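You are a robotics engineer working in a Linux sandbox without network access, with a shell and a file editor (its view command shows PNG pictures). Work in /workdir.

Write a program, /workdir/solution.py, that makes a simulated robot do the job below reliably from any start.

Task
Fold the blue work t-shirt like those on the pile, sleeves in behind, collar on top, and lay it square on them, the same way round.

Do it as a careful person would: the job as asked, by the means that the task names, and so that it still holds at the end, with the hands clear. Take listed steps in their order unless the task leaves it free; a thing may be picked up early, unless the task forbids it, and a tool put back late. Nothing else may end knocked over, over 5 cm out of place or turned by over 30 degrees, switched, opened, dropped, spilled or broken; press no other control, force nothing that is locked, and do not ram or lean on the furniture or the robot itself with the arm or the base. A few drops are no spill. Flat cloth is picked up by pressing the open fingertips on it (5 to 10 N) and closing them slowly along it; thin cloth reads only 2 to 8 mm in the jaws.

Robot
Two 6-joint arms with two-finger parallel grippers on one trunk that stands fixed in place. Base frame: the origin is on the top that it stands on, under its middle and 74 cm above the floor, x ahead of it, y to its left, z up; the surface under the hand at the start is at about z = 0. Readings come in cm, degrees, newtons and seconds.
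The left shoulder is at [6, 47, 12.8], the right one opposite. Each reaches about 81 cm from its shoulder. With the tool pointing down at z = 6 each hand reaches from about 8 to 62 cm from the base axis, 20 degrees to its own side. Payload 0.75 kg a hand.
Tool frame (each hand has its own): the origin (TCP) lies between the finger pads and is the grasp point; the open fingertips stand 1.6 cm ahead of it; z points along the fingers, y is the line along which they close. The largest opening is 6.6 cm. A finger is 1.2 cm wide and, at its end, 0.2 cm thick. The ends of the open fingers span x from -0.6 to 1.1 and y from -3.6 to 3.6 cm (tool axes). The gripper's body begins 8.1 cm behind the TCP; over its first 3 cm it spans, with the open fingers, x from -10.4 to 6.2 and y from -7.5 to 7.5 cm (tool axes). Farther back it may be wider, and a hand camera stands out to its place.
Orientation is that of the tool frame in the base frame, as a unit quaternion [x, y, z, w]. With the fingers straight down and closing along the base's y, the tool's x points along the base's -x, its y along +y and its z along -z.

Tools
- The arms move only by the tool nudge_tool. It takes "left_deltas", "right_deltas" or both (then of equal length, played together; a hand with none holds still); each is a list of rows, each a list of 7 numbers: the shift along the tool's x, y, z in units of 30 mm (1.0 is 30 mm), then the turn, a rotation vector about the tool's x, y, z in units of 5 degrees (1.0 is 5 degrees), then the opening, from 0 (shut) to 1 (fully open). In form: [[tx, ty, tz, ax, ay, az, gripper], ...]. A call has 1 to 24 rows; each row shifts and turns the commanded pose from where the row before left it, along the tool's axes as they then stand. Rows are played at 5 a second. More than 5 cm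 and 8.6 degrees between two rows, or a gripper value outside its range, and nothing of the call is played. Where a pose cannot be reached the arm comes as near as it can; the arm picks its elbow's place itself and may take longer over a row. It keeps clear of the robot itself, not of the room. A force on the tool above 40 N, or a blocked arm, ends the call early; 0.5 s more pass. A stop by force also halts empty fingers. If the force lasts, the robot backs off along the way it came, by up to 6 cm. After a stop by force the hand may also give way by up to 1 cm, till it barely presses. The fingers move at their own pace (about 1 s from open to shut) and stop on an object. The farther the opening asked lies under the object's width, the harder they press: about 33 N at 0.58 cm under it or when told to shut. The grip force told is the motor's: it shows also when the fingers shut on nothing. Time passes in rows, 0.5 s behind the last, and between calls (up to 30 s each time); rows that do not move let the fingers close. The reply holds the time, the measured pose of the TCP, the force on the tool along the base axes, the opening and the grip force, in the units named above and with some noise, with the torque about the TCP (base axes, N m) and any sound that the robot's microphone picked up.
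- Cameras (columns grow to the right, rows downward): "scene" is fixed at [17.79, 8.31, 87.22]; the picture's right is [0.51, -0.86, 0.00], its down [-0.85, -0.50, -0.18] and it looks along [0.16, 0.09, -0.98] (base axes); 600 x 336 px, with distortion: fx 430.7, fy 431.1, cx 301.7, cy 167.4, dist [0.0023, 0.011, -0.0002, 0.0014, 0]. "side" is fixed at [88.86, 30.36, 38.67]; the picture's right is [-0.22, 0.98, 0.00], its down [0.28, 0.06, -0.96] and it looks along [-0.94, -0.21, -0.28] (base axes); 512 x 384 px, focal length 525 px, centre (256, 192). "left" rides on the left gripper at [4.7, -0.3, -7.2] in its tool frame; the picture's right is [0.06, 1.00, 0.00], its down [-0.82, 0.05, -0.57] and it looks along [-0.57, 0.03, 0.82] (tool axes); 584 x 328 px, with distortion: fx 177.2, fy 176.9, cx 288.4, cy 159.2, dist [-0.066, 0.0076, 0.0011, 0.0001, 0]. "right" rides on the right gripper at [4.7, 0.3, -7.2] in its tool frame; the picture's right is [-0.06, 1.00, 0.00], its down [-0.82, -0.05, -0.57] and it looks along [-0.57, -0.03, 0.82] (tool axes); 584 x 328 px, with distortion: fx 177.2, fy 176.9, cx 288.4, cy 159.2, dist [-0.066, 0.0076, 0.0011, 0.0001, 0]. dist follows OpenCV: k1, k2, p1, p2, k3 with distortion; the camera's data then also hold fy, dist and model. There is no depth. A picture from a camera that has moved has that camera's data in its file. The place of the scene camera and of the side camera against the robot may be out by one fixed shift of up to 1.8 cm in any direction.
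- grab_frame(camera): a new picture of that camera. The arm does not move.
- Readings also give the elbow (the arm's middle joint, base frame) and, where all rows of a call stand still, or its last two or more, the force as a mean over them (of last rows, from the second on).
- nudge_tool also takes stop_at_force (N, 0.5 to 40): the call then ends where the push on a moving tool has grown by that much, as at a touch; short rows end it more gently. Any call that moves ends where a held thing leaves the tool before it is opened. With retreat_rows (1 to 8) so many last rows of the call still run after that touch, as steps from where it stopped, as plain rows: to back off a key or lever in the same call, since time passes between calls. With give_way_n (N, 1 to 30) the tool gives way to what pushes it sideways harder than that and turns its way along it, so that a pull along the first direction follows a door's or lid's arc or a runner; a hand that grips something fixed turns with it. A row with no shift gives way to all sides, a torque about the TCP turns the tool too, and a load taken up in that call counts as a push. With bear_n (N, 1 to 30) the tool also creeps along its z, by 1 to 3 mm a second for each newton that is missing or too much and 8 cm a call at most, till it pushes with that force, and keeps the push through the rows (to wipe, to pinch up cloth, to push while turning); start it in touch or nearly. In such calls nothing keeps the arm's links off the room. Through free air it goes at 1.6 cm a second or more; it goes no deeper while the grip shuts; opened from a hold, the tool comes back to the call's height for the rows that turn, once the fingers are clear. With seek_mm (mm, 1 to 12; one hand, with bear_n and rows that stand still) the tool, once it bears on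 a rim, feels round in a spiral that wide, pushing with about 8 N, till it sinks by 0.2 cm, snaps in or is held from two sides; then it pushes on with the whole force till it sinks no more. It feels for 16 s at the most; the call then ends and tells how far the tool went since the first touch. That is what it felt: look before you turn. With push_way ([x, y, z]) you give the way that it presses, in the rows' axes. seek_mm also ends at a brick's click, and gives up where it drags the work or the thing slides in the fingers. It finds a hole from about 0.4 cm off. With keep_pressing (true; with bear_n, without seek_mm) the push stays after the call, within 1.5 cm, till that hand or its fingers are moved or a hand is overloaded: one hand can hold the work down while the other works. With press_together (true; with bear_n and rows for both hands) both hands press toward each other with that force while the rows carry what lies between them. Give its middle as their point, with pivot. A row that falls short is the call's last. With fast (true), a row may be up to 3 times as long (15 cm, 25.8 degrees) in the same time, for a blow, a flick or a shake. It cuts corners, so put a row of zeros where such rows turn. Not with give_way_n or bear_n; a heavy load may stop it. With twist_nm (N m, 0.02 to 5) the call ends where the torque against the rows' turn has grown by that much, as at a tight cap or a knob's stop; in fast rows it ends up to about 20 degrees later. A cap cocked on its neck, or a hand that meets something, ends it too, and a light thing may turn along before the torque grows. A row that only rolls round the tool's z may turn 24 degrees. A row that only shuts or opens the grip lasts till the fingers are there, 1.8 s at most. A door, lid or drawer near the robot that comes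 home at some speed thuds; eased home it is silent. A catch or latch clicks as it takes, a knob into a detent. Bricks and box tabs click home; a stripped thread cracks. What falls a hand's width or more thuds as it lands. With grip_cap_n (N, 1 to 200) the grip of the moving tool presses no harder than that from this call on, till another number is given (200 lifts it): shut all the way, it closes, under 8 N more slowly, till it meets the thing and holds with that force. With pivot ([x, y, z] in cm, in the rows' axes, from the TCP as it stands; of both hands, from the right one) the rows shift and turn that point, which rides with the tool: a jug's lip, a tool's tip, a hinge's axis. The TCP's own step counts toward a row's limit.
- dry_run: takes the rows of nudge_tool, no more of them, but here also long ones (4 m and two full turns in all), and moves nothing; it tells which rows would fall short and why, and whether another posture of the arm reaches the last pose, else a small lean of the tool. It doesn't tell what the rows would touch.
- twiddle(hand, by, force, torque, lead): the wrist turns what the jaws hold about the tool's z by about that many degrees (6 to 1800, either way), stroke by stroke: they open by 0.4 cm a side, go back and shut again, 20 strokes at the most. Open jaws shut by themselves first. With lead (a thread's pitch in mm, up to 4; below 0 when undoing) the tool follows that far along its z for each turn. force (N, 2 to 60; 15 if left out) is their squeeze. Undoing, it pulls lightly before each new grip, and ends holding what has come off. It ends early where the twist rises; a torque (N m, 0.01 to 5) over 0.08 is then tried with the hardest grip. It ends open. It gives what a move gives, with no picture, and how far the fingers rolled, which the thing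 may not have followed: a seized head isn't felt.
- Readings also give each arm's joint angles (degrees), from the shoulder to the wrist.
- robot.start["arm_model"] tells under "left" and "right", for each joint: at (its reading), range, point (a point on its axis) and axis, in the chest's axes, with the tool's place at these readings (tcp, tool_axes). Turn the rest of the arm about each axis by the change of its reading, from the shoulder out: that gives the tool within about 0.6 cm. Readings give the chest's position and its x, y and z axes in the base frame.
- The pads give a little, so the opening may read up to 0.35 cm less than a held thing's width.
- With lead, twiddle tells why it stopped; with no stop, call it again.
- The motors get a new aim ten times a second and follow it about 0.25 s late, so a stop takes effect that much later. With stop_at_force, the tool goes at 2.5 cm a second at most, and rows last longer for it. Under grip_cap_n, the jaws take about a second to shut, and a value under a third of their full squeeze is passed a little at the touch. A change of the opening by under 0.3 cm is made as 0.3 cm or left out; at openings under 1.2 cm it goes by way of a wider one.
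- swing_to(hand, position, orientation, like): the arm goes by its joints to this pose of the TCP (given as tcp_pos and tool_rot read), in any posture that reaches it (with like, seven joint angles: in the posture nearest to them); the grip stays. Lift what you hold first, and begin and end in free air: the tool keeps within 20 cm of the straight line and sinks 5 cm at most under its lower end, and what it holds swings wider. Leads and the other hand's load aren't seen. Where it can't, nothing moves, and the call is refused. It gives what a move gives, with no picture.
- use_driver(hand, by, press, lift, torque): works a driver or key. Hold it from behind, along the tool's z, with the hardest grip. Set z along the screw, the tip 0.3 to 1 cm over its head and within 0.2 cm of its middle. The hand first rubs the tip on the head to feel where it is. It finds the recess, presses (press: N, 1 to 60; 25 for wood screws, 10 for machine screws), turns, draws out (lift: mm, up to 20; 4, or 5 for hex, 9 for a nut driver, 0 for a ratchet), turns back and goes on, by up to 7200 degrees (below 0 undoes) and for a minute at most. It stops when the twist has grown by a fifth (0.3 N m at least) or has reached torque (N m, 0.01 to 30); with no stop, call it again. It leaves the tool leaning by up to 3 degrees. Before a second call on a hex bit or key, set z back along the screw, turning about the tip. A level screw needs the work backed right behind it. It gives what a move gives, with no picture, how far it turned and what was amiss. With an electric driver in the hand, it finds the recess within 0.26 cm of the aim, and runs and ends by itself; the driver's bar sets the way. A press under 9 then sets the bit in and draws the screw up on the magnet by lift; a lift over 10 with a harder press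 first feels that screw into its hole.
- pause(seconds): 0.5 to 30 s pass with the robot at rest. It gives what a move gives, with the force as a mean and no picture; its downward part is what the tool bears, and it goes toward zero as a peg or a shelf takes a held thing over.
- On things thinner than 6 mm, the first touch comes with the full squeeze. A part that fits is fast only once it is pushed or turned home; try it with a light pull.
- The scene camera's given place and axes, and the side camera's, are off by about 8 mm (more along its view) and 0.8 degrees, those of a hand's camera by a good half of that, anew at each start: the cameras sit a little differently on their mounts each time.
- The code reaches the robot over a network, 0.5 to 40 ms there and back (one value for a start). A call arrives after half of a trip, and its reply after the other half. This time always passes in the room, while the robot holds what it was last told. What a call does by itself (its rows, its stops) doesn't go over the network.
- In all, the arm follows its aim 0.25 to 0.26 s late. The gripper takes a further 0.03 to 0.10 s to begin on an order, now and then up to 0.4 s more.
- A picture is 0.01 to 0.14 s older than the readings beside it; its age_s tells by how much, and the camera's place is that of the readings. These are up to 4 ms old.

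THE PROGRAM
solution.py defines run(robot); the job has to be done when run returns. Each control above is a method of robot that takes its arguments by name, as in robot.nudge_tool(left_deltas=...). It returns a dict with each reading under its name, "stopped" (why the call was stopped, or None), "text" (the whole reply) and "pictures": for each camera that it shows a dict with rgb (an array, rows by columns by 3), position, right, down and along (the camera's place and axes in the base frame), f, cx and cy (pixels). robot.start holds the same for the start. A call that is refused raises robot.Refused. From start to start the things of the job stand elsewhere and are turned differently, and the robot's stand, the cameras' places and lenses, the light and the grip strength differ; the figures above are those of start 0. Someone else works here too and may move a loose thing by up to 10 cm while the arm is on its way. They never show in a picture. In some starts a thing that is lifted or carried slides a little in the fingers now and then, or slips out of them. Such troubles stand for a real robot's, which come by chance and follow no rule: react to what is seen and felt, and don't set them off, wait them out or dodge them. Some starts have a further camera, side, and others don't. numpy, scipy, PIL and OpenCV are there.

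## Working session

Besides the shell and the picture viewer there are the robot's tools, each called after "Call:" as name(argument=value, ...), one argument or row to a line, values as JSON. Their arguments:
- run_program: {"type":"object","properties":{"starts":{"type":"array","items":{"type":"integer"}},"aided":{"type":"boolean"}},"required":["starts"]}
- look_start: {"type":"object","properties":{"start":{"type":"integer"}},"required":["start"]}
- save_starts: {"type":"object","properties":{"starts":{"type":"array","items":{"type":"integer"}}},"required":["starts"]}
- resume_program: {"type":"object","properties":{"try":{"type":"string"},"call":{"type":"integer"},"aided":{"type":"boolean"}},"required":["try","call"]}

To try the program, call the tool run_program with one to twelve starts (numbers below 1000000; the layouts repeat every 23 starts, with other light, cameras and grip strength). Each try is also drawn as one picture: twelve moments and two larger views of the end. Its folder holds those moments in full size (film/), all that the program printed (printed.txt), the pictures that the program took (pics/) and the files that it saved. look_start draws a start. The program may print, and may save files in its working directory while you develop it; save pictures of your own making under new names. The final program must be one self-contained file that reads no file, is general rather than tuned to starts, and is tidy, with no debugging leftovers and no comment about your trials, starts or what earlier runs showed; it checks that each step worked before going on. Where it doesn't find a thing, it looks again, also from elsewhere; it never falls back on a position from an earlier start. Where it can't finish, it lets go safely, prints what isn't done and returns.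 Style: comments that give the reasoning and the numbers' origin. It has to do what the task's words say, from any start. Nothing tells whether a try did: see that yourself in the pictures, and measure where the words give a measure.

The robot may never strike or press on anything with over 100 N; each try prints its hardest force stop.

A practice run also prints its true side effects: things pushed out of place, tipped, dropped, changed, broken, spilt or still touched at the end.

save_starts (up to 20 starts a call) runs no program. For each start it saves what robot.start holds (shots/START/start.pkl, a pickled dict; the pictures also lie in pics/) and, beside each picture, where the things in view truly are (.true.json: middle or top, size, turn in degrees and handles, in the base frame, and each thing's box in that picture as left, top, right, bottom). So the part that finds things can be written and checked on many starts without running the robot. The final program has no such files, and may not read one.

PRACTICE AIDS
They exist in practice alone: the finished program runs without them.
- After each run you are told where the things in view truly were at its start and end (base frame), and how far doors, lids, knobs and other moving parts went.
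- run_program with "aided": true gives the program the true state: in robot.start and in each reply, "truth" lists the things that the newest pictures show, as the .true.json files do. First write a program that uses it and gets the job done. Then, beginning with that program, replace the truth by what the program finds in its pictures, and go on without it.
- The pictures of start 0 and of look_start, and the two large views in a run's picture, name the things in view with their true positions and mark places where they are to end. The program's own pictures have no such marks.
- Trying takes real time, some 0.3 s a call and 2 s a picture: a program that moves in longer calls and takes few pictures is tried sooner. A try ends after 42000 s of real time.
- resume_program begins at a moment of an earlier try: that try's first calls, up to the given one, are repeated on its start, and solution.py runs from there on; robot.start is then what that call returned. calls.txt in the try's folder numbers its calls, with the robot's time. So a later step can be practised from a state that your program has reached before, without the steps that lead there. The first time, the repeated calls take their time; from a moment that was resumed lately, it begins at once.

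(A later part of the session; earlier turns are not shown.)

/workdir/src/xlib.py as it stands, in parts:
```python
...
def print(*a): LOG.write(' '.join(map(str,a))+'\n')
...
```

```bash
cd /workdir; cat src/arms.py
```

```text
from sight import *
import time  # DBG
from dbg import *  # DBG

P, N = 'P', 'N'
BOTH = (P, N)
SIGN = {P: 1, N: -1}
SHOULDER = {h: np.array([6., 47. * SIGN[h], 12.8]) for h in BOTH}
UPPER, FORE, HAND = 30.58, 30.0, 19.97
DOWN = Rot.from_quat([0, 1, 0, 0])
OUT = 'outward'

class Stopped(Exception):
    """A step has not gone as planned."""

def azimuth(hand, p):
    return angle(np.asarray(p[:2]) - SHOULDER[hand][:2])

def lean(hand, p, wish=0., ease=56.):
    """Outward tilt nearest to wish with which the hand reaches p; None if none does."""
    t = np.arange(-30., 135., .5)
    r = np.hypot(*(np.asarray(p[:2]) - SHOULDER[hand][:2])) - HAND * np.sin(np.radians(t))
    z = p[2] - SHOULDER[hand][2] + HAND * np.cos(np.radians(t))
    d = np.hypot(r, z)
    c = np.clip(d, 5, UPPER + FORE - 1e-6)
    upper = np.degrees(np.arctan2(r, z) - np.arccos((UPPER**2 + c * c - FORE**2) / (2 * UPPER * c)))
    bend = 180 - np.degrees(np.arccos((UPPER**2 + FORE**2 - c * c) / (2 * UPPER * FORE)))
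    wrist = 180 - upper - bend - t
    ok = (d < 59.6) & (wrist > 12) & (wrist < 120) & (upper < 79) & (r > 5)
    if not ok.any():
        return None
    cost = np.abs(t - wish) + 3 * np.maximum(d - ease, 0)**2 + .05 * np.maximum(35 - wrist, 0)**2
    return float(t[np.argmin(np.where(ok, cost, np.inf))])

def can_pinch(hand, p, most=38):
    tilt = lean(hand, [p[0], p[1], 1], 0, 58.8)
    return tilt is not None and tilt <= most and np.linalg.norm(p[:2] - SHOULDER[hand][:2]) > 16 and np.linalg.norm(p[:2]) > 11

class Arms:
    """pose = x, y, z, twist, wished tilt, grip in the mirrored frame"""
    def __init__(s, robot):
        s.robot, s.side, s.last = robot, 1, robot.start
        s.name = {P: 'left', N: 'right'}
        s.pose, s.rot = {}, {}
        for h in BOTH:
            s.pose[h] = np.r_[np.zeros(5), min(1., s.opening(h) / 6.6) if s.opening(h) > .6 else 0.]
            s.sync(h)
    def swap(s):
        s.side = -s.side
        s.name, s.rot = ({P: d[N], N: d[P]} for d in (s.name, s.rot))
        s.pose = {P: s.pose[N] * [1, -1, 1, -1, 1, 1], N: s.pose[P] * [1, -1, 1, -1, 1, 1]}
    def mirror(s, p):
        return np.array(p, float) * [1, s.side, 1]
    def at(s, h):
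        return s.mirror(s.last[s.name[h] + '_tcp_pos'])
    def opening(s, h):
        return s.last[s.name[h] + '_opening']
    def holds(s, h):
        return s.pose[h][5] == 0 and s.opening(h) > .08
    def orientation(s, h, q, tilt):
        a = azimuth(h, q)
        return Rot.from_euler('ZY', [s.side * a, -tilt], degrees=True) * DOWN * Rot.from_euler('z', s.side * (a - q[3]), degrees=True)
    def sync(s, h):
        s.rot[h] = R = Rot.from_quat(s.last[s.name[h] + '_tool_rot'])
        p = s.at(h)
        a = azimuth(h, p)
        z = s.mirror(R.apply([0, 0, 1]))
        tilt = np.degrees(np.arctan2(z[:2] @ heading(a), -z[2]))
        roll = s.side * np.degrees((s.orientation(h, [*p, a], tilt).inv() * R).as_rotvec()[2])
        s.pose[h] = np.r_[p, a - roll, 0., s.pose[h][5]]
    def reachable(s, h, q, ease):
        q = q.copy()
        for _ in range(120):
            tilt = lean(h, q, q[4], ease)
            if tilt is not None:
                return q, tilt
            d = q[:3] - SHOULDER[h]
            q[:3] += -.3 * unit(d) if np.linalg.norm(d) > 62 else .3 * unit(d * [1, 1, 0])
        raise Stopped('out of reach')
    def go(s, *ways, step=9., ease=56.):
        hands = [h for h in BOTH if any(h in w for w in ways)]
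        cur = {h: s.pose[h].copy() for h in hands}
        rows, poses, fast = {h: [] for h in hands}, [], False
        pos, rot = {h: s.pose[h][:3].copy() for h in hands}, {h: s.rot[h] for h in hands}
        for w in ways:
            goal = {h: cur[h].copy() for h in hands}
            for h in hands:
                for i, v in enumerate(w.get(h, ())):
                    if v is not None:
                        goal[h][i] = azimuth(h, goal[h]) if v is OUT else v
            n = w.get('rows') or int(np.ceil(max(1, *[np.linalg.norm(goal[h][:3] - cur[h][:3]) / w.get('step', step) for h in hands])))
            for k in range(1, n + 1):
                aim = {}
                for h in hands:
                    q, tilt = s.reachable(h, cur[h] + (goal[h] - cur[h]) * k / n, ease)
                    aim[h] = q, s.orientation(h, q, tilt)
                    if k == n and np.linalg.norm(q[:3]-goal[h][:3])>.5: log('   clipped',h,rr(goal[h][:3]),rr(q[:3]))  # DBG
                turn = {h: (rot[h].inv() * aim[h][1]).as_rotvec() for h in hands}
                parts = int(np.ceil(max(1, *[max(np.degrees(np.linalg.norm(turn[h])) / 22, np.linalg.norm(aim[h][0][:3] - pos[h]) / 14) for h in hands])))
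                shift = {h: (aim[h][0][:3] - pos[h]) / parts for h in hands}
                for _ in range(parts):
                    for h in hands:
                        rv = turn[h] / parts
                        rows[h].append([float(v) for v in (*rot[h].inv().apply(s.mirror(shift[h])) / 3, *np.degrees(rv) / 5, np.clip(aim[h][0][5], 0, 1))])
                        fast |= bool(np.linalg.norm(shift[h]) > 4.95 or np.degrees(np.linalg.norm(rv)) > 8.5)
                        pos[h], rot[h] = pos[h] + shift[h], rot[h] * Rot.from_rotvec(rv)
                    poses.append({h: (np.r_[pos[h], aim[h][0][3:]], rot[h]) for h in hands})
            cur = goal
        for i in range(0, len(poses), 24):
            try:
                s.last = s.robot.nudge_tool(**{s.name[h] + '_deltas': rows[h][i:i + 24] for h in hands}, fast=fast)
            except s.robot.Refused as refusal:
                raise Stopped(str(refusal))
            for h, (q, R) in poses[min(i + 24, len(poses)) - 1].items():
                s.pose[h], s.rot[h] = q, R
            log_move(s, hands, len(poses))  # DBG
            if s.last['stopped'] or 'out of reach' in s.last['text']:
                for h in hands:
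                    s.sync(h)
                raise Stopped(s.last['stopped'] or 'a row fell short')
    def twist_for(s, h, p, along, tilt):
        """twist that closes the fingers along the given direction (deg), as far as the tilt allows"""
        a = azimuth(h, p)
        most = 90 if tilt < 4 else np.degrees(np.arcsin(4 / tilt))
        return a - np.clip(wrap(a - along + 90, 180), -most, most)
    def pinch(s, spots, gap=.55, z=0., deep=.6, above=10., twists=None):
        """spots: hand -> (x, y, closing direction)"""
        over, low = {}, {}
        for h, (x, y, along) in spots.items():
            tilt = lean(h, [x, y, z + 1], 0, 58.8) or 0
            over[h] = [x, y, z + above, s.twist_for(h, (x, y), along, tilt), tilt, gap]
            low[h] = z + 1.6 * np.cos(np.radians(tilt)) + .6 * np.sin(np.radians(tilt)) - deep
        s.go(over, {h: [None, None, low[h] + 2.5] for h in spots}, {**{h: [None, None, low[h]] for h in spots}, 'rows': 2},
             *[{**{h: [None] * 5 + [gap * g] for h in spots}, 'rows': 1} for g in (1, .75, .5, .25, 0, 0, 0)], ease=58.8)
        if not all(map(s.holds, spots)):
            raise Stopped('the pinch is empty')
    def release(s, hands, gap=.45, up=12):
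        s.go({**{h: [None, None, s.pose[h][2] + .1, None, None, gap] for h in hands}, 'rows': 1},
             {**{h: [None, None, s.pose[h][2] + .5] for h in hands}, 'rows': 3},
             {h: [None, None, s.pose[h][2] + up] for h in hands}, step=4.5)
```

```bash
cd /workdir; cat src/sight.py
```

```text
from vision import *

class Outline:
    """A closed pattern outline as points 1 cm apart with outward normals. Axes: across the shirt, and toward its collar."""
    def __init__(s, half):
        half = np.array(half, float) * [1, -1]
        s.corners = np.r_[half, half[::-1] * [-1, 1]]
        points, normals = [], []
        for a, b in zip(s.corners, np.roll(s.corners, -1, 0)):
            n = int(round(np.linalg.norm(b - a)))
            points += [a + (b - a) * (k + .5) / n for k in range(n)]
            normals += [unit(b - a)[::-1] * [-1, 1]] * n
        s.points, s.normals = np.array(points), np.array(normals)
        s.u, s.v = s.points[:, 0], -s.points[:, 1]

TOP = [(0, 1.8), (4, 1.4), (7.3, 0), (8.8, 1.6)]
LENGTH, HALF_BODY, HALF_FOLDED, FOLDED_LENGTH = 65., 23.5, 14., 35.4
SHIRT = Outline(TOP + [(20.3, 6), (36.5, 17), (28, 28.5), (23.7, 25.5), (HALF_BODY, LENGTH)])
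STRIP = Outline(TOP + [(HALF_FOLDED, 3.7), (HALF_FOLDED, LENGTH)])
PILE = Outline(np.array(TOP + [(HALF_FOLDED, 4.2), (13.2, FOLDED_LENGTH)]) - [0, FOLDED_LENGTH / 2])
PILE_TOP = 5.9

def turned(p, deg):
    c, s = heading(deg)
    return np.asarray(p, float) @ np.array([[c, s], [-s, c]])
def placed(pose, p):
    return turned(p, pose[2]) + pose[:2]
def local(pose, p):
    return turned(np.asarray(p, float) - pose[:2], -pose[2])
def spot(pose, u, v):
    return placed(pose, [u, -v])
def wrap(deg, turn=360):
    return (deg + turn / 2) % turn - turn / 2
def signed_distance(mask):
    inside, outside = (cv2.distanceTransform(m.astype(np.uint8), cv2.DIST_L2, 5) for m in (mask, ~mask))
    return cv2.GaussianBlur(np.where(mask, .5 - inside, outside - .5) / PX, (0, 0), 1.)
def filled(polygon):
    mask = np.zeros(GRID.shape[:2], np.uint8)
    cv2.fillPoly(mask, [np.round(cell(polygon)[:, ::-1] * 16).astype(np.int32)], 1, shift=4)
    return mask > 0
PILE_DISTANCE = signed_distance(filled(PILE.corners + [25, 0]))
def from_pile(pose, p):
    q = cell(local(pose, p) + [25, 0])
    return ndimage.map_coordinates(PILE_DISTANCE, np.moveaxis(q, -1, 0), order=1, mode='nearest')

class Plan:
    """The cloth at one height, seen from above and merged from all views."""
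    def __init__(s, views, table, z=.4, pile=None, hanging=False):
        s.views = views
        vote, weight, free = (np.zeros(GRID.shape[:2], np.float32) for _ in range(3))
        s.rgb, colour_weight = np.zeros((*GRID.shape[:2], 3), np.float32), vote + 1e-6
        for v in views:
            says = cv2.GaussianBlur(np.float32([0, -1, 1, -1])[v.label], (0, 0), .7)
            says = v.read(says, GRID, z)
            if pile is not None:
                rim = placed(pile, PILE.corners * 1.1)
                shadow = np.r_[rim, v.pos[:2] + (rim - v.pos[:2]) * v.pos[2] / (v.pos[2] - PILE_TOP - 1)]
                says[filled(cv2.convexHull(shadow.astype(np.float32))[:, 0])] = 0
            sharp = (v.focal[0] * v.pos[2] / (((GRID - v.pos[:2])**2).sum(-1) + v.pos[2]**2))**3
            vote, weight, free = vote + says * sharp, weight + np.abs(says) * sharp, np.minimum(free, says)
            s.rgb += v.read(v.rgb, GRID, z) * (np.abs(says) * sharp)[..., None]
            colour_weight += np.abs(says) * sharp
        s.rgb /= colour_weight[..., None]
        far, near, left, right = np.nan_to_num(table, nan=99) - .7
        x, y = GRID[..., 0], GRID[..., 1]
        top = (x < min(far, 70)) & (x > -min(near, 12)) & (y < left) & (y > -right) & (np.hypot(x, y) > 5)
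        s.known = top & (weight > .3)
        cloth = s.known & (vote > 0)
        if hanging:
            cloth &= free > -.5
        cloth = ndimage.binary_fill_holes(cv2.morphologyEx(cloth.astype(np.uint8), cv2.MORPH_OPEN, np.ones((3, 3), np.uint8)))
        parts, count = ndimage.label(cloth)
        sizes = np.bincount(parts.ravel(), minlength=2)[1:] / PX**2
        s.cloth = np.isin(parts, 1 + np.flatnonzero(sizes > max(15, .15 * sizes.max())))
        s.known |= s.cloth
        s.area = s.cloth.sum() / PX**2
        s.evidence = np.where(s.cloth, 1., np.where(s.known, -1., 0.)).astype(np.float32)
        nearest = ndimage.distance_transform_edt(~s.known, return_distances=False, return_indices=True)
        s.distance = signed_distance(s.cloth[tuple(nearest)])
        s.slope = np.gradient(cv2.GaussianBlur(s.distance, (0, 0), 2.), 1 / PX)
        s.trusted = cv2.erode(s.known.astype(np.uint8), np.ones((3, 3), np.uint8))

    def search(s, points, normals, turns, anchor=None, solid=None):
        """Pose at which cloth lies just inside the given outline points and none just outside."""
        step, reach = int(PX), int(np.linalg.norm(points, axis=1).max()) + 5
        coarse = cv2.GaussianBlur(s.evidence, (0, 0), 2.)[::step, ::step]
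        best = -np.inf, None
        for turn in turns:
            kernel = np.zeros((2 * reach + 1,) * 2, np.float32)
            for offset in (-3, -1.2, 1.2, 3):
                np.add.at(kernel, tuple(np.round(turned(points + offset * normals, turn) + reach).astype(int).T), -np.sign(offset) / 4 / len(points))
            if solid is not None:
                np.add.at(kernel, tuple(np.round(turned(solid, turn) + reach).astype(int).T), 1 / len(solid))
            score = cv2.filter2D(coarse, -1, kernel, borderType=cv2.BORDER_CONSTANT)
            if anchor is not None:
                point, at, slack = anchor
                score -= .1 * (np.linalg.norm(GRID[::step, ::step] + turned(point, turn) - at, axis=-1) / slack)**2
            i = np.unravel_index(score.argmax(), score.shape)
            if score[i] > best[0]:
                best = score[i], np.r_[GRID[::step, ::step][i], turn]
        return best[1]

    def fit(s, points, normals, pose, weights=1.):
        """Refine a pose; also gives the share of the points in view that lie within 1 cm of the cloth's edge."""
        pose, middle = np.array(pose, float), np.average(points, 0, np.ones(len(points)) * weights)
        for gate in (3, 3, 2, 2, 1.5, 1, 1, .7, .7, .7):
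            p, n, pivot = placed(pose, points), turned(normals, pose[2]), placed(pose, middle)
            miss, seen = sample(s.distance, p, 1), sample(s.trusted, p) * weights
            facing = (np.stack([sample(g, p, 1) for g in s.slope], -1) * n).sum(1) > .6
            w = seen * facing / (1 + (miss / gate)**2)**2
            arm = p - pivot
            J = np.c_[n, np.radians(arm[:, 0] * n[:, 1] - arm[:, 1] * n[:, 0])]
            move = np.linalg.solve(J.T @ (J * w[:, None]) + np.diag([.5, .5, .02]), -J.T @ (w * miss))
            pose[2] += move[2]
            pose[:2] = pivot + move[:2] - turned(middle, pose[2])
        return pose, float((seen * facing * (np.abs(miss) < 1)).sum() / max(seen.sum(), .6 * np.sum(np.ones(len(points)) * weights)))

    def fit_near(s, outline, pose, u, v, radius):
        return s.fit(outline.points, outline.normals, pose, np.exp(-(np.hypot(outline.u - u, outline.v - v) / radius)**4))

    def ink(s, within):
        """Places of the white and of the yellow lettering."""
        red, blue = s.rgb[..., 0], s.rgb[..., 2]
        inked = within & (red > 1.6 * np.median(red[within]))
        yellow = inked & (red > 1.15 * blue)
        return GRID[inked & (blue > 1.25 * np.median(blue[within]))], GRID[yellow]

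def find_pile(views, table, guess=None, top=PILE_TOP):
    plan = Plan(views, table, top)
    solid = np.mgrid[-12:12.1:2, -14:16.1:2].reshape(2, -1).T * [1, -1]
    if guess is None:
        pose = plan.search(PILE.points, PILE.normals, range(0, 360, 6), solid=solid)
        white, yellow = plan.ink(plan.cloth & (from_pile(pose, GRID) < -4))
        if len(white) and len(yellow) and local(pose, white.mean(0))[1] < local(pose, yellow.mean(0))[1]:
            pose[2] += 180
    else:
        pose = plan.search(PILE.points, PILE.normals, guess[2] + np.arange(-24, 25, 6), (np.zeros(2), guess[:2], 10), solid)
    for gate in (4, 2, 1.2):
        rims, weights = [], []
        for v in views:
            rays, _, _, beyond = v.edges[TABLE]
            p = np.stack([v.ground(rays, z) for z in np.linspace(.6, top - .4, 4)])
            ok = (np.abs(from_pile(pose, p).min(0)) < gate) & (beyond == CLOTH)
            rims.append(p[:, ok])
            weights.append(np.full(ok.sum(), v.focal[0] / np.linalg.norm(v.pos - [*pose[:2], 0]) / 5))
        rims, weights = np.concatenate(rims, 1), np.concatenate(weights)
        if len(weights) < 40:
            return None, 0.
        pose = least_squares(lambda q: from_pile(q, rims).min(0) * weights, pose, loss='cauchy', f_scale=.4, diff_step=1e-3, x_scale=[1, 1, 4]).x
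    pose[2] = wrap(pose[2])
    return pose, float(sample(plan.evidence, placed(pose, solid)).mean())
```

```bash
cd /workdir; cat src/vision.py; cat src/dbg.py
```

```text
import cv2, numpy as np
from scipy.optimize import least_squares
from scipy.spatial.transform import Rotation as Rot
from scipy import ndimage

UNSEEN, TABLE, CLOTH, BEYOND = 0, 1, 2, 3
PLATES = np.array([[6., 47.], [6., -47.]])
PLATE_HALF = 10.2
PX = 4.
MAP_X, MAP_Y = (-26., 82.), (-100., 100.)
GRID = np.stack(np.meshgrid(np.arange(*MAP_X, 1 / PX), np.arange(*MAP_Y, 1 / PX), indexing='ij'), -1)

def unit(v):
    v = np.asarray(v, float)
    return v / np.maximum(np.linalg.norm(v, axis=-1, keepdims=True), 1e-9)
def heading(deg):
    return np.stack([np.cos(np.radians(deg)), np.sin(np.radians(deg))], -1)
def angle(v):
    return float(np.degrees(np.arctan2(v[1], v[0])))
def cell(p):
    return (np.asarray(p, float)[..., :2] - [MAP_X[0], MAP_Y[0]]) * PX
def sample(image, p, order=0):
    return ndimage.map_coordinates(image, np.moveaxis(cell(p), -1, 0), order=order, mode='constant')

class View:
    def __init__(s, picture, side):
        s.flip = np.array([1., side, 1.])
        s.pos = np.array(picture['position'], float) * s.flip
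        s.axes = np.array([picture[k] for k in ('right', 'down', 'along')], float) * s.flip
        s.focal = np.array([picture['f'], picture.get('fy', picture['f'])])
        s.centre = np.array([picture['cx'], picture['cy']])
        s.dist = np.array(picture.get('dist', np.zeros(5)), float)
        rgb = cv2.GaussianBlur(np.asarray(picture['rgb'], np.float32), (0, 0), .7) + 3
        patch = s.read(rgb, GRID[cell([5, 0]).astype(int)[0]:cell([48, 0]).astype(int)[0]:4, 220:580:4], 0).reshape(-1, 3)
        patch = patch[patch.min(1) > 0]
        light = patch.sum(1)
        white = np.median(patch[light >= .8 * np.percentile(light, 95)], 0)
        s.rgb = rgb / white
        smooth = cv2.GaussianBlur(s.rgb, (0, 0), .8)
        blue, green = np.log(smooth[..., 2] / smooth[..., 0]), np.log(smooth[..., 1] / smooth[..., 0])
        light = s.rgb.mean(2)
        s.label = np.full(light.shape, UNSEEN, np.uint8)
        s.label[(blue < -.17) & (light > .15)] = BEYOND
        s.label[blue > .22] = CLOTH
        s.label[(blue > .22) & (green > .5)] = BEYOND
        s.label[(light > .64) & (np.abs(blue) < .17)] = TABLE
        s.edges = {k: s.outline(k) for k in (TABLE, CLOTH)}
    def mirror(s):
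        s.pos, s.axes = s.pos * [1, -1, 1], s.axes * [1, -1, 1]
    def pixel(s, p, z):
        q = (np.concatenate([p[..., :2], np.full_like(p[..., :1], z)], -1) - s.pos) @ s.axes.T
        xy = q[..., :2] / np.maximum(q[..., 2:], 1e-3)
        r = (xy * xy).sum(-1, keepdims=True)
        px = xy * (1 + s.dist[0] * r + s.dist[1] * r * r) * s.focal + s.centre
        return np.where(r < 6, px, -99).astype(np.float32)
    def read(s, image, p, z, how=cv2.INTER_LINEAR):
        return cv2.remap(image, s.pixel(p, z), None, how)
    def rays(s, px):
        K = np.array([[s.focal[0], 0, s.centre[0]], [0, s.focal[1], s.centre[1]], [0, 0, 1]])
        xy = cv2.undistortPoints(px.reshape(-1, 1, 2).astype(float), K, s.dist).reshape(-1, 2)
        return np.c_[xy, np.ones(len(xy))]
    def outline(s, kind):
        """Border of one kind: ray of each point, ray of a neighbour along the border and outside it, and what lies outside"""
        soft = cv2.GaussianBlur((s.label == kind).astype(np.float32), (0, 0), 1.2)
        gx, gy = cv2.Sobel(soft, cv2.CV_32F, 1, 0, scale=1 / 8), cv2.Sobel(soft, cv2.CV_32F, 0, 1, scale=1 / 8)
        inside = (soft > .5).astype(np.uint8)
        rim = inside > cv2.erode(inside, np.ones((3, 3), np.uint8))
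        rim[:4], rim[-4:], rim[:, :4], rim[:, -4:] = 0, 0, 0, 0
        v, u = np.nonzero(rim & (np.hypot(gx, gy) > .15))
        if not len(v): v, u = np.array([5]), np.array([5])
        g = np.c_[gx[v, u], gy[v, u]]
        out = -unit(g)
        px = np.c_[u, v] + out * ((soft[v, u] - .5) / np.maximum(np.linalg.norm(g, axis=1), .1))[:, None]
        beyond = ndimage.map_coordinates(s.label, (px + 3.5 * out).T[::-1], order=0, mode='nearest')
        return s.rays(px), s.rays(px + out[:, ::-1] * [1, -1]), s.rays(px + out), beyond
    def ground(s, rays, z, nudge=np.zeros(6)):
        d = rays @ s.axes @ Rot.from_rotvec(np.radians(nudge[:3])).as_matrix().T
        o = s.pos + nudge[3:]
        return o[:2] + d[:, :2] * ((o[2] - z) / np.maximum(-d[:, 2], .05))[:, None]
    def border(s, kind, z, nudge=np.zeros(6)):
        rays, along, out, beyond = s.edges[kind]
        p = s.ground(rays, z, nudge)
        t = unit(s.ground(along, z, nudge) - p)
        n = t[:, ::-1] * [1, -1]
        return p, n * np.sign(((s.ground(out, z, nudge) - p) * n).sum(1))[:, None], beyond
    def settle(s, nudge):
        s.axes, s.pos = s.axes @ Rot.from_rotvec(np.radians(nudge[:3])).as_matrix().T, s.pos + nudge[3:]

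SIDES = np.array([[1., 0], [-1, 0], [0, 1], [0, -1]])
SIDE_FROM = (44., 0., 40., 40.)
OCTAGON = heading(np.array([-135., -90, -45, 0, 45, 90, 135]))

def mode(values, width):
    v = np.sort(values)
    count = np.searchsorted(v, v + width) - np.arange(len(v))
    i = count.argmax()
    return float(np.median(v[i:i + count[i]])), int(count[i])

def register(views, spreads, table=None):
    """Correct the views' poses by the base plates and the table's edges."""
    fixed = table is not None
    table = np.array(table, float) if fixed else np.full(4, np.nan)
    x = np.zeros((len(views), 6))
    for gate in (6., 4., 2.5, 1.2, .7):
        found, seen = [], [[] for _ in SIDES]
        for i, v in enumerate(views):
            p, n, beyond = v.border(TABLE, .2, x[i])
            close = np.linalg.norm(p - v.pos[:2], axis=1) < 1.7 * v.pos[2]
            for centre in PLATES:
                for normal in OCTAGON:
                    d = p - centre
                    ok = close & (beyond == UNSEEN) & (n @ normal < -.95) & (np.abs(d @ [normal[1], -normal[0]]) < 3.2 + gate) & (np.abs(d @ normal - PLATE_HALF) < gate)
                    if ok.sum() >= 4:
                        middle, count = mode(d[ok] @ normal, 1.)
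                        ok &= np.abs(d @ normal - middle) < .6
                        found.append((i, v.edges[TABLE][0][ok], normal, centre @ normal + PLATE_HALF, None, min(1, count / 15)))
            for k, normal in enumerate(SIDES):
                ok = close & (beyond == BEYOND) & (n @ normal > .96) & (p @ normal > SIDE_FROM[k])
                if fixed:
                    ok &= np.abs(p @ normal - table[k]) < 2 * gate
                if ok.sum() >= 25:
                    middle, count = mode(p[ok] @ normal, gate)
                    ok &= np.abs(p @ normal - middle) < gate
                    if count >= 25:
                        found.append((i, v.edges[TABLE][0][ok], normal, None, k, 1.5))
                        seen[k].append(middle)
        if not fixed:
            table = np.array([np.median(m) if m else np.nan for m in seen])
        found = [(i, rays[::max(1, len(rays) // 25)], *rest) for i, rays, *rest in found]
        def residuals(z):
            nudges, sides = z[:-4].reshape(-1, 6), z[-4:]
            r = [((views[i].ground(rays, .2, nudges[i]) @ normal) - (at if k is None else sides[k])) * weight / .15 / np.sqrt(len(rays))
                 for i, rays, normal, at, k, weight in found]
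            return np.concatenate(r + [(nudges / spreads).ravel(), (sides - np.nan_to_num(table)) * (20 if fixed else .01)])
        z = least_squares(residuals, np.r_[x.ravel(), np.nan_to_num(table)], loss='soft_l1', max_nfev=8).x
        x = z[:-4].reshape(-1, 6)
        if not fixed:
            table = np.where(np.isnan(table), np.nan, z[-4:])
    for v, nudge in zip(views, x):
        v.settle(nudge)
    for i, v in enumerate(views):
        v.nudge = x[i]
        v.marks = (sum(f[0] == i and f[4] is None for f in found), sum(f[0] == i and f[4] is not None for f in found))
    return table
SCENE_SPREAD = np.array([.7, .7, .7, 1.2, 1.2, 1.6])
HAND_SPREAD = np.array([3., 3., 3., .6, .6, .6])
import time, os, pickle, numpy as np, cv2
import sight as S
LOG=open('log.txt','a',buffering=1); T0=time.time()
try: ST=int(os.getcwd().split('start')[-1].split('_')[0])
except ValueError: ST=0
LOOKS=[]
def log(*a): LOG.write(' '.join(map(str,a))+'\n')
def rr(v,n=1): return np.round(np.array(v,float),n).tolist()
def log_move(s,hands,n):
    L=s.last
    log(f"t={L['time']} w={time.time()-T0:.0f} n={n}", *[f"{h}{rr(s.pose[h][[0,1,2,3]])} t{np.degrees(np.arccos(np.clip(-s.rot[h].apply([0,0,1])[2],-1,1))):.0f} e{rr(s.at(h)-s.pose[h][:3])} F{rr(s.mirror(L[s.name[h]+'_contact_force']),0)} o{s.opening(h)}" for h in hands])
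    ex=[l for l in L['text'].split('\n') if l.strip() and (not l.startswith(('left','right','time','chest','stops so')) or 'reach' in l)]
    if ex: log('    >>',ex)
def remember(job,replies):
    tr={}
    for r in replies:
        for t in r.get('truth',[]):
            if t['name'].startswith('blue'): tr['tee']=t
            elif t['name'].startswith('folded') and t['centre'][2]>4: tr['pile']=t
    LOOKS.append(dict(cams=[list(r['pictures'])[0] for r in replies],side=job.arms.side,truth=tr,table=job.table,pile=job.pile,pose={h:q.copy() for h,q in job.arms.pose.items()},tag=None))
    pickle.dump(LOOKS,open('looks.pkl','wb'))
    if 'tee' in tr: t=tr['tee']; log('  # truth',{k:t[k] for k in ('centre','own_corners','neck','lies_open','top_z') if k in t},tr.get('pile',{}).get('centre'),tr.get('pile',{}).get('yaw'))
def draw(plan,lines=(),dots=(),truth=None,side=1):
    im=np.clip(plan.rgb*300,0,255).astype(np.uint8)[:,:,::-1].copy(); im=cv2.resize(im,None,fx=2,fy=2,interpolation=cv2.INTER_CUBIC)
    C=lambda p:(S.cell(np.array(p,float))[...,::-1]*2+.5).round().astype(np.int32)
    for x in range(0,70,10):
        for y in range(-80,81,10): cv2.circle(im,tuple(C([x,y]).tolist()),3 if x*y==0 else 1,(90,90,90),-1)
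    for l,c in zip(lines,[(0,0,255),(0,200,0),(0,160,255),(255,0,255)]*3): cv2.polylines(im,[C(l)],False,c,1,cv2.LINE_AA)
    for d in dots: cv2.circle(im,tuple(C(d).tolist()),4,(0,255,255),-1)
    if truth and 'tee' in truth:
        for k in truth['tee']['own_corners']+[truth['tee']['neck']]: cv2.circle(im,tuple(C([k[0],k[1]*side]).tolist()),3,(255,0,255),-1)
    return im[::-1,::-1]
def note(tag,plan,lines=(),dots=(),**kw):
    L=LOOKS[-1]; L['tag']=tag; pickle.dump(LOOKS,open('looks.pkl','wb'))
    log('  #',len(LOOKS)-1,tag,{k:rr(v,2) for k,v in kw.items()},'area',round(plan.area),'dots',rr(dots))
    cv2.imwrite(f'v{len(LOOKS)-1:02d}_{tag}.jpg',draw(plan,lines,dots,L['truth'],L['side']))
def snap(job,tag,cams=('scene','side')):
    rs=[]
    for c in cams:
        try: rs.append(job.robot.grab_frame(camera=c))
        except job.robot.Refused: pass
    remember(job,rs); LOOKS[-1]['tag']=tag; pickle.dump(LOOKS,open('looks.pkl','wb')); log('  #',len(LOOKS)-1,tag)
```

```bash
cd /workdir; cat tools/ev.py tools/vs.py tools/lk.py tools/mock2.py; ls runs/010_start3; ls runs/010_start3/film | head -20; cat runs/010_start3/printed.txt | head -30
```

```text
# ev.py run start... : compact log (events only, plus the move before each stop)
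import sys,re
run=sys.argv[1]; n=int(sys.argv[2])
for st in sys.argv[3:]:
    L=[l.rstrip() for l in open(f'/workdir/runs/{run}_start{st}/log.txt') if '# truth' not in l]
    print('==',st); out=[]
    for i,l in enumerate(L):
        near=any('>>' in x or 'STOP' in x for x in L[i+1:i+1+n])
        if l.startswith('t=') and not near: continue
        if re.match(r'  # (\d+ (hang|up|above|reverse|down|stopped)$|pile|table)',l): continue
        l=re.sub(r' w=\d+','',l).replace('; the commanded pose is now the measured one','').replace('.0,',',').replace('.0]',']').replace(', ',',')
        print(l[:190])
# vs.py run pattern ncols scale x0 x1 y0 y1 starts... : sheet of the program's plan drawings
import sys,glob,cv2,os; sys.path.insert(0,'/workdir/tools')
from vw import sheet
run,pat,n,sc=sys.argv[1],sys.argv[2],int(sys.argv[3]),float(sys.argv[4]); x0,x1,y0,y1=map(float,sys.argv[5:9]); ims=[]
for a in sys.argv[9:]:
    st,_,ix=a.partition(':')
    fs=sorted(f for p in pat.split(',') for f in glob.glob(f'/workdir/runs/{run}_start{st}/v*_{p}.jpg'))
    if ix: fs=[fs[int(i)] for i in ix.split(',') if -len(fs)<=int(i)<len(fs)]
    for f in fs:
        im=cv2.imread(f)[int((82-x1)*8):int((82-x0)*8),int((100-y1)*8):int((100-y0)*8)]
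        im=cv2.resize(im,None,fx=sc/8,fy=sc/8,interpolation=cv2.INTER_AREA); cv2.putText(im,st+' '+os.path.basename(f)[1:-4],(3,14),0,.5,(0,0,255),1); ims.append(im)
print(len(ims)); sheet(ims,n,'/workdir/out/a.png')
import pickle,glob,re,sys; sys.path[:0]=['/workdir/tools','/workdir/src']
from vw import *
def looks(run,st):
    d=f'/workdir/runs/{run}_start{st}'; L=pickle.load(open(d+'/looks.pkl','rb'))
    fs=sorted((f for f in glob.glob(d+'/pics/*.png') if not f.split('/')[-1].startswith('000')),key=lambda f:int(f.split('/')[-1].split('_')[0])); i=0
    for l in L:
        l['files']=dict(zip(l['cams'],fs[i:i+len(l['cams'])])); i+=len(l['cams'])
    return L
if __name__=='__main__':
    # lk.py run tags cams ncols width [crop l,t,r,b fractions] starts
    run,tags,cams,n,w,crop=sys.argv[1],sys.argv[2].split(','),sys.argv[3].split(','),int(sys.argv[4]),int(sys.argv[5]),list(map(float,sys.argv[6].split(','))); ims=[]
    for st in sys.argv[7:]:
        for c in cams:
            for k,l in enumerate(looks(run,st)):
                if l['tag'] in tags and c in l['files']:
                    im=cv2.imread(l['files'][c]); H,W=im.shape[:2]; im=im[int(crop[1]*H):int(crop[3]*H),int(crop[0]*W):int(crop[2]*W)]
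                    im=np.clip(im*(200/np.percentile(im,97)),0,255).astype(np.uint8)
                    im=cv2.resize(im,(w,int(w*im.shape[0]/im.shape[1])),interpolation=cv2.INTER_AREA); cv2.putText(im,f"{st} {k} {l['tag']}",(3,14),0,.5,(0,0,255),1); ims.append(im)
    print(len(ims)); sheet(ims,n,'/workdir/out/a.png')
"""kinematic stand-in with fixed pictures, to catch coding errors only"""
import sys,os,pickle; sys.path[:0]=['/workdir/tools','/workdir/src']
from mock import *
st=int(sys.argv[1]); d=f'/tmp/mock_start{st}'; os.system(f'rm -rf {d}; mkdir -p {d}'); os.chdir(d)
import job as J
sv=pickle.load(open(f'/workdir/runs/009_start{st}/survey.pkl','rb'))
class M(Mock):
    def grab_frame(s,camera):
        if camera=='side': raise s.Refused('no')
        return {'pictures':{camera:sv[1][1]['scene'] if camera=='scene' else sv[3][1][camera]},'truth':s.truth}
r=M(st); j=J.Job(r); j.survey()
def see(self,guess,top=0): self.pile=np.array(guess); J.log('  # pile',J.rr(guess)); return self.views()
J.Job.see_pile=see
j.make_room(); j.middle=min(0.,j.pile[1]-51)
A=np.array
def t(f,*a):
    try: return f(*a)
    except J.Stopped as e: J.log('STOP',f.__name__,e)
t(j.take_corner,0); t(j.take_tail,J.N); t(j.take_shoulder,70); t(j.lay,58,[11,7])
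pl=j.look(); j.far_side(pl); pl.ink(pl.distance<-2)
t(j.flip,A([25,33,-4.]),A([25,33,-4.])); t(j.fold_over,pl,A([19,33,6.]),A([19,33,6.]))
J.Job.find_strip=lambda s,pl,c:(A([*c,6.]),A([*c,6.]))
t(j.pull_aside); t(j.stack); t(j.slide_pile,j.home,1.8)
calls.txt
film
film.png
log.txt
looks.pkl
pics
printed.txt
solution.py
v03_heap.jpg
v04_tail.jpg
v05_lobe.jpg
v07_laid.jpg
v09_laid.jpg
v09_over.jpg
v10_strip.jpg
v14_strip.jpg
v19_done.jpg
00_0s.png
01_15s.png
02_23s.png
03_41s.png
04_58s.png
05_69s.png
06_87s.png
07_104s.png
08_131s.png
09_155s.png
10_167s.png
11_182s.png
```

View /workdir/start0/pics/000_scene.png

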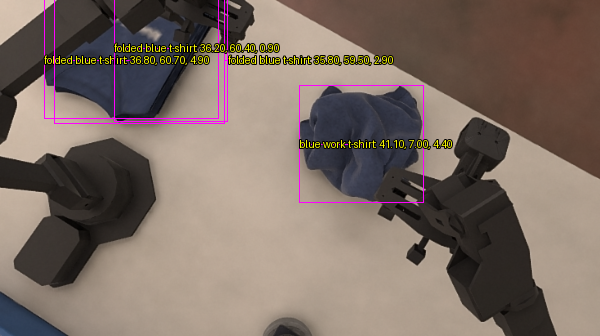

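View /workdir/start0/pics/000_side.png

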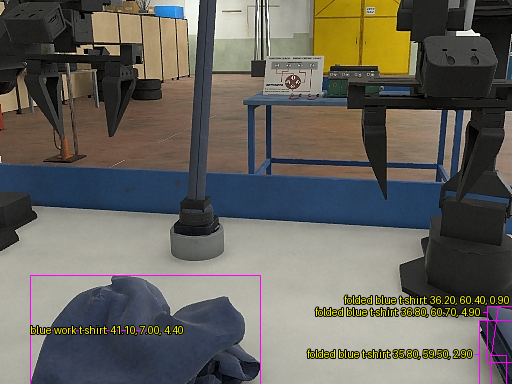

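View /workdir/runs/010_start3/film.png

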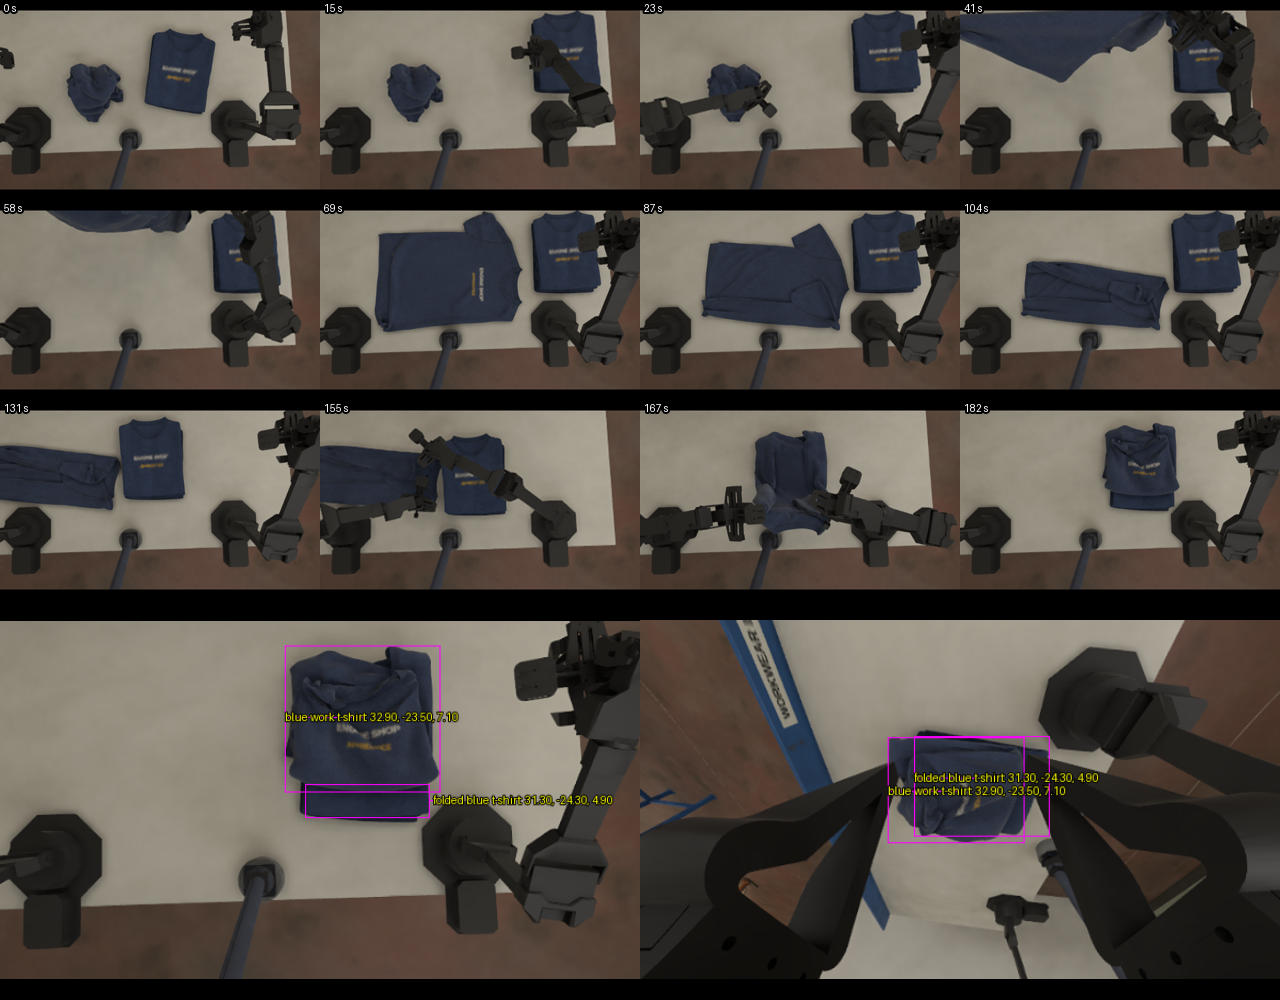

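```bash
cd /workdir; python tools/ev.py 010 0 3; python tools/vs.py 010 laid,over,strip,done 3 4.5 -5 72 -75 60 3
```

```text
== 3
  # 3 heap {} area 476 dots [[17.8,-3.8],[19.2,-5.4]]
  # 4 tail {} area 835 dots [[23,-5],[24.2,-6.8]]
  # span 72.2
  # 5 lobe {'pose': [32.21,12.72,48.33],'share': 0.92} area 1621 dots [[27.5,-0.9],[28.2,7.8]]
  # span 59.6
  # 7 laid {'top': [24.16,32.87,5.26],'hem': [25.44,31.62,1.22],'shares': [0.95,0.98],'yellow': 12.31} area 2922 dots []
  # span 60.5
  # 9 laid {'top': [15.69,35.41,9.67],'hem': [16.62,34.49,5.37],'shares': [0.87,0.98],'yellow': 0.0} area 2433 dots []
  # 9 over {} area 2433 dots [[46.2,25.8],[44,-26.3]]
  # 10 strip {'pose': [12.98,33.52,11.74],'shares': [0.6,0.49]} area 1648 dots []
  # 14 strip {'pose': [28.01,-5.05,2.76],'shares': [0.47,0.55]} area 1452 dots []
  # 19 done {} area 1071 dots []
6
```

View /workdir/out/a.png

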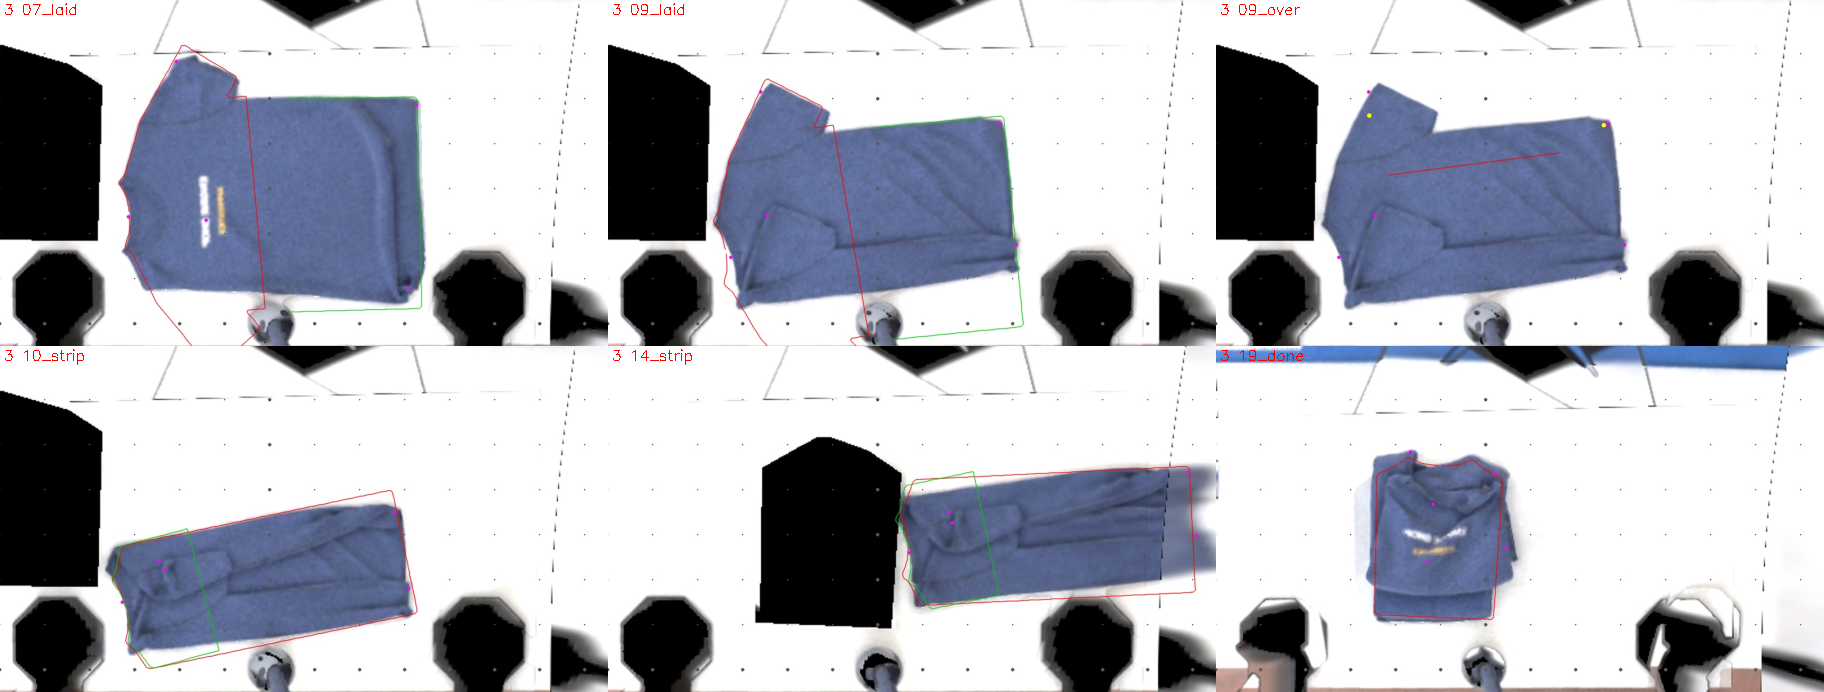

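```bash
cd /workdir; python - <<'E'
import subprocess,re
for st in [0,4,7,8,9,11,12,13,14,16,18]:
    L=[l for l in open(f'runs/010_start{st}/log.txt') if re.match(r'  # (span|\d+ (lobe|laid|handed))|STOP',l)]
    print(st,' | '.join(re.sub(r"'(pose|top|hem)': \[[^\]]*\],? ?|dots.*|[{}'#]|^  # \d+",'',l).strip() for l in L))
E
python tools/vs.py 010 lobe,laid 6 2.6 -5 72 -55 55 4:0,1 7:0,1 8:0,1 9:0,1 16:0,1 18:0,1 11:0,1 13:0,1
```

```text
0 handed  area 363 | STOPPED stopped in row 4 (left hand): the held thing left the tool; the commanded pose is now the measured one
4 handed  area 339 | span 77.0 | lobe share: 0.95 area 1402 | span 59.1 | laid shares: [0.98, 1.0], yellow: 29.62 area 2642 | span 61.3 | laid shares: [0.96, 0.64], yellow: 0.0 area 2130 | STOPPED the pinch is empty
7 span 70.9 | lobe share: 0.84 area 1836 | span 58.6 | laid shares: [0.63, 0.85], yellow: 11.88 area 2343 | span 62.6 | laid shares: [0.01, 0.98], yellow: 0.0 area 2366 | span 71.8 | lobe share: 0.97 area 1549 | span 64.3 | laid shares: [0.98, 0.98], yellow: 111.75 area 3006 | span 63.0 | laid shares: [0.63, 0.98], yellow: 1.0 area 2586 | STOPPED a row fell short
8 span 67.9 | lobe share: 0.85 area 1173 | span 63.7 | laid shares: [0.41, 1.0], yellow: 0.0 area 1884 | STOPPED the fold line is out of reach
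9 STOPPED stopped in row 4 (right hand): the held thing left the tool; the commanded pose is now the measured one
11 STOPPED stopped in row 4 (right hand): the held thing left the tool; the commanded pose is now the measured one
12 STOPPED the pinch is empty
13 STOPPED stopped in row 15 (left hand): the held thing left the tool; the commanded pose is now the measured one
14 STOPPED the pinch is empty
16 handed  area 344 | span 77.5 | lobe share: 0.64 area 1343 | span 64.7 | laid shares: [0.81, 0.0], yellow: 0.0 area 1455 | span 77.5 | lobe share: 0.01 area 666 | STOPPED the pinch is empty
18 span 72.0 | lobe share: 0.96 area 1614 | span 60.0 | laid shares: [0.95, 0.97], yellow: 12.25 area 2934 | span 61.0 | laid shares: [0.74, 0.99], yellow: 0.0 area 2286 | STOPPED the pinch is empty
10
```

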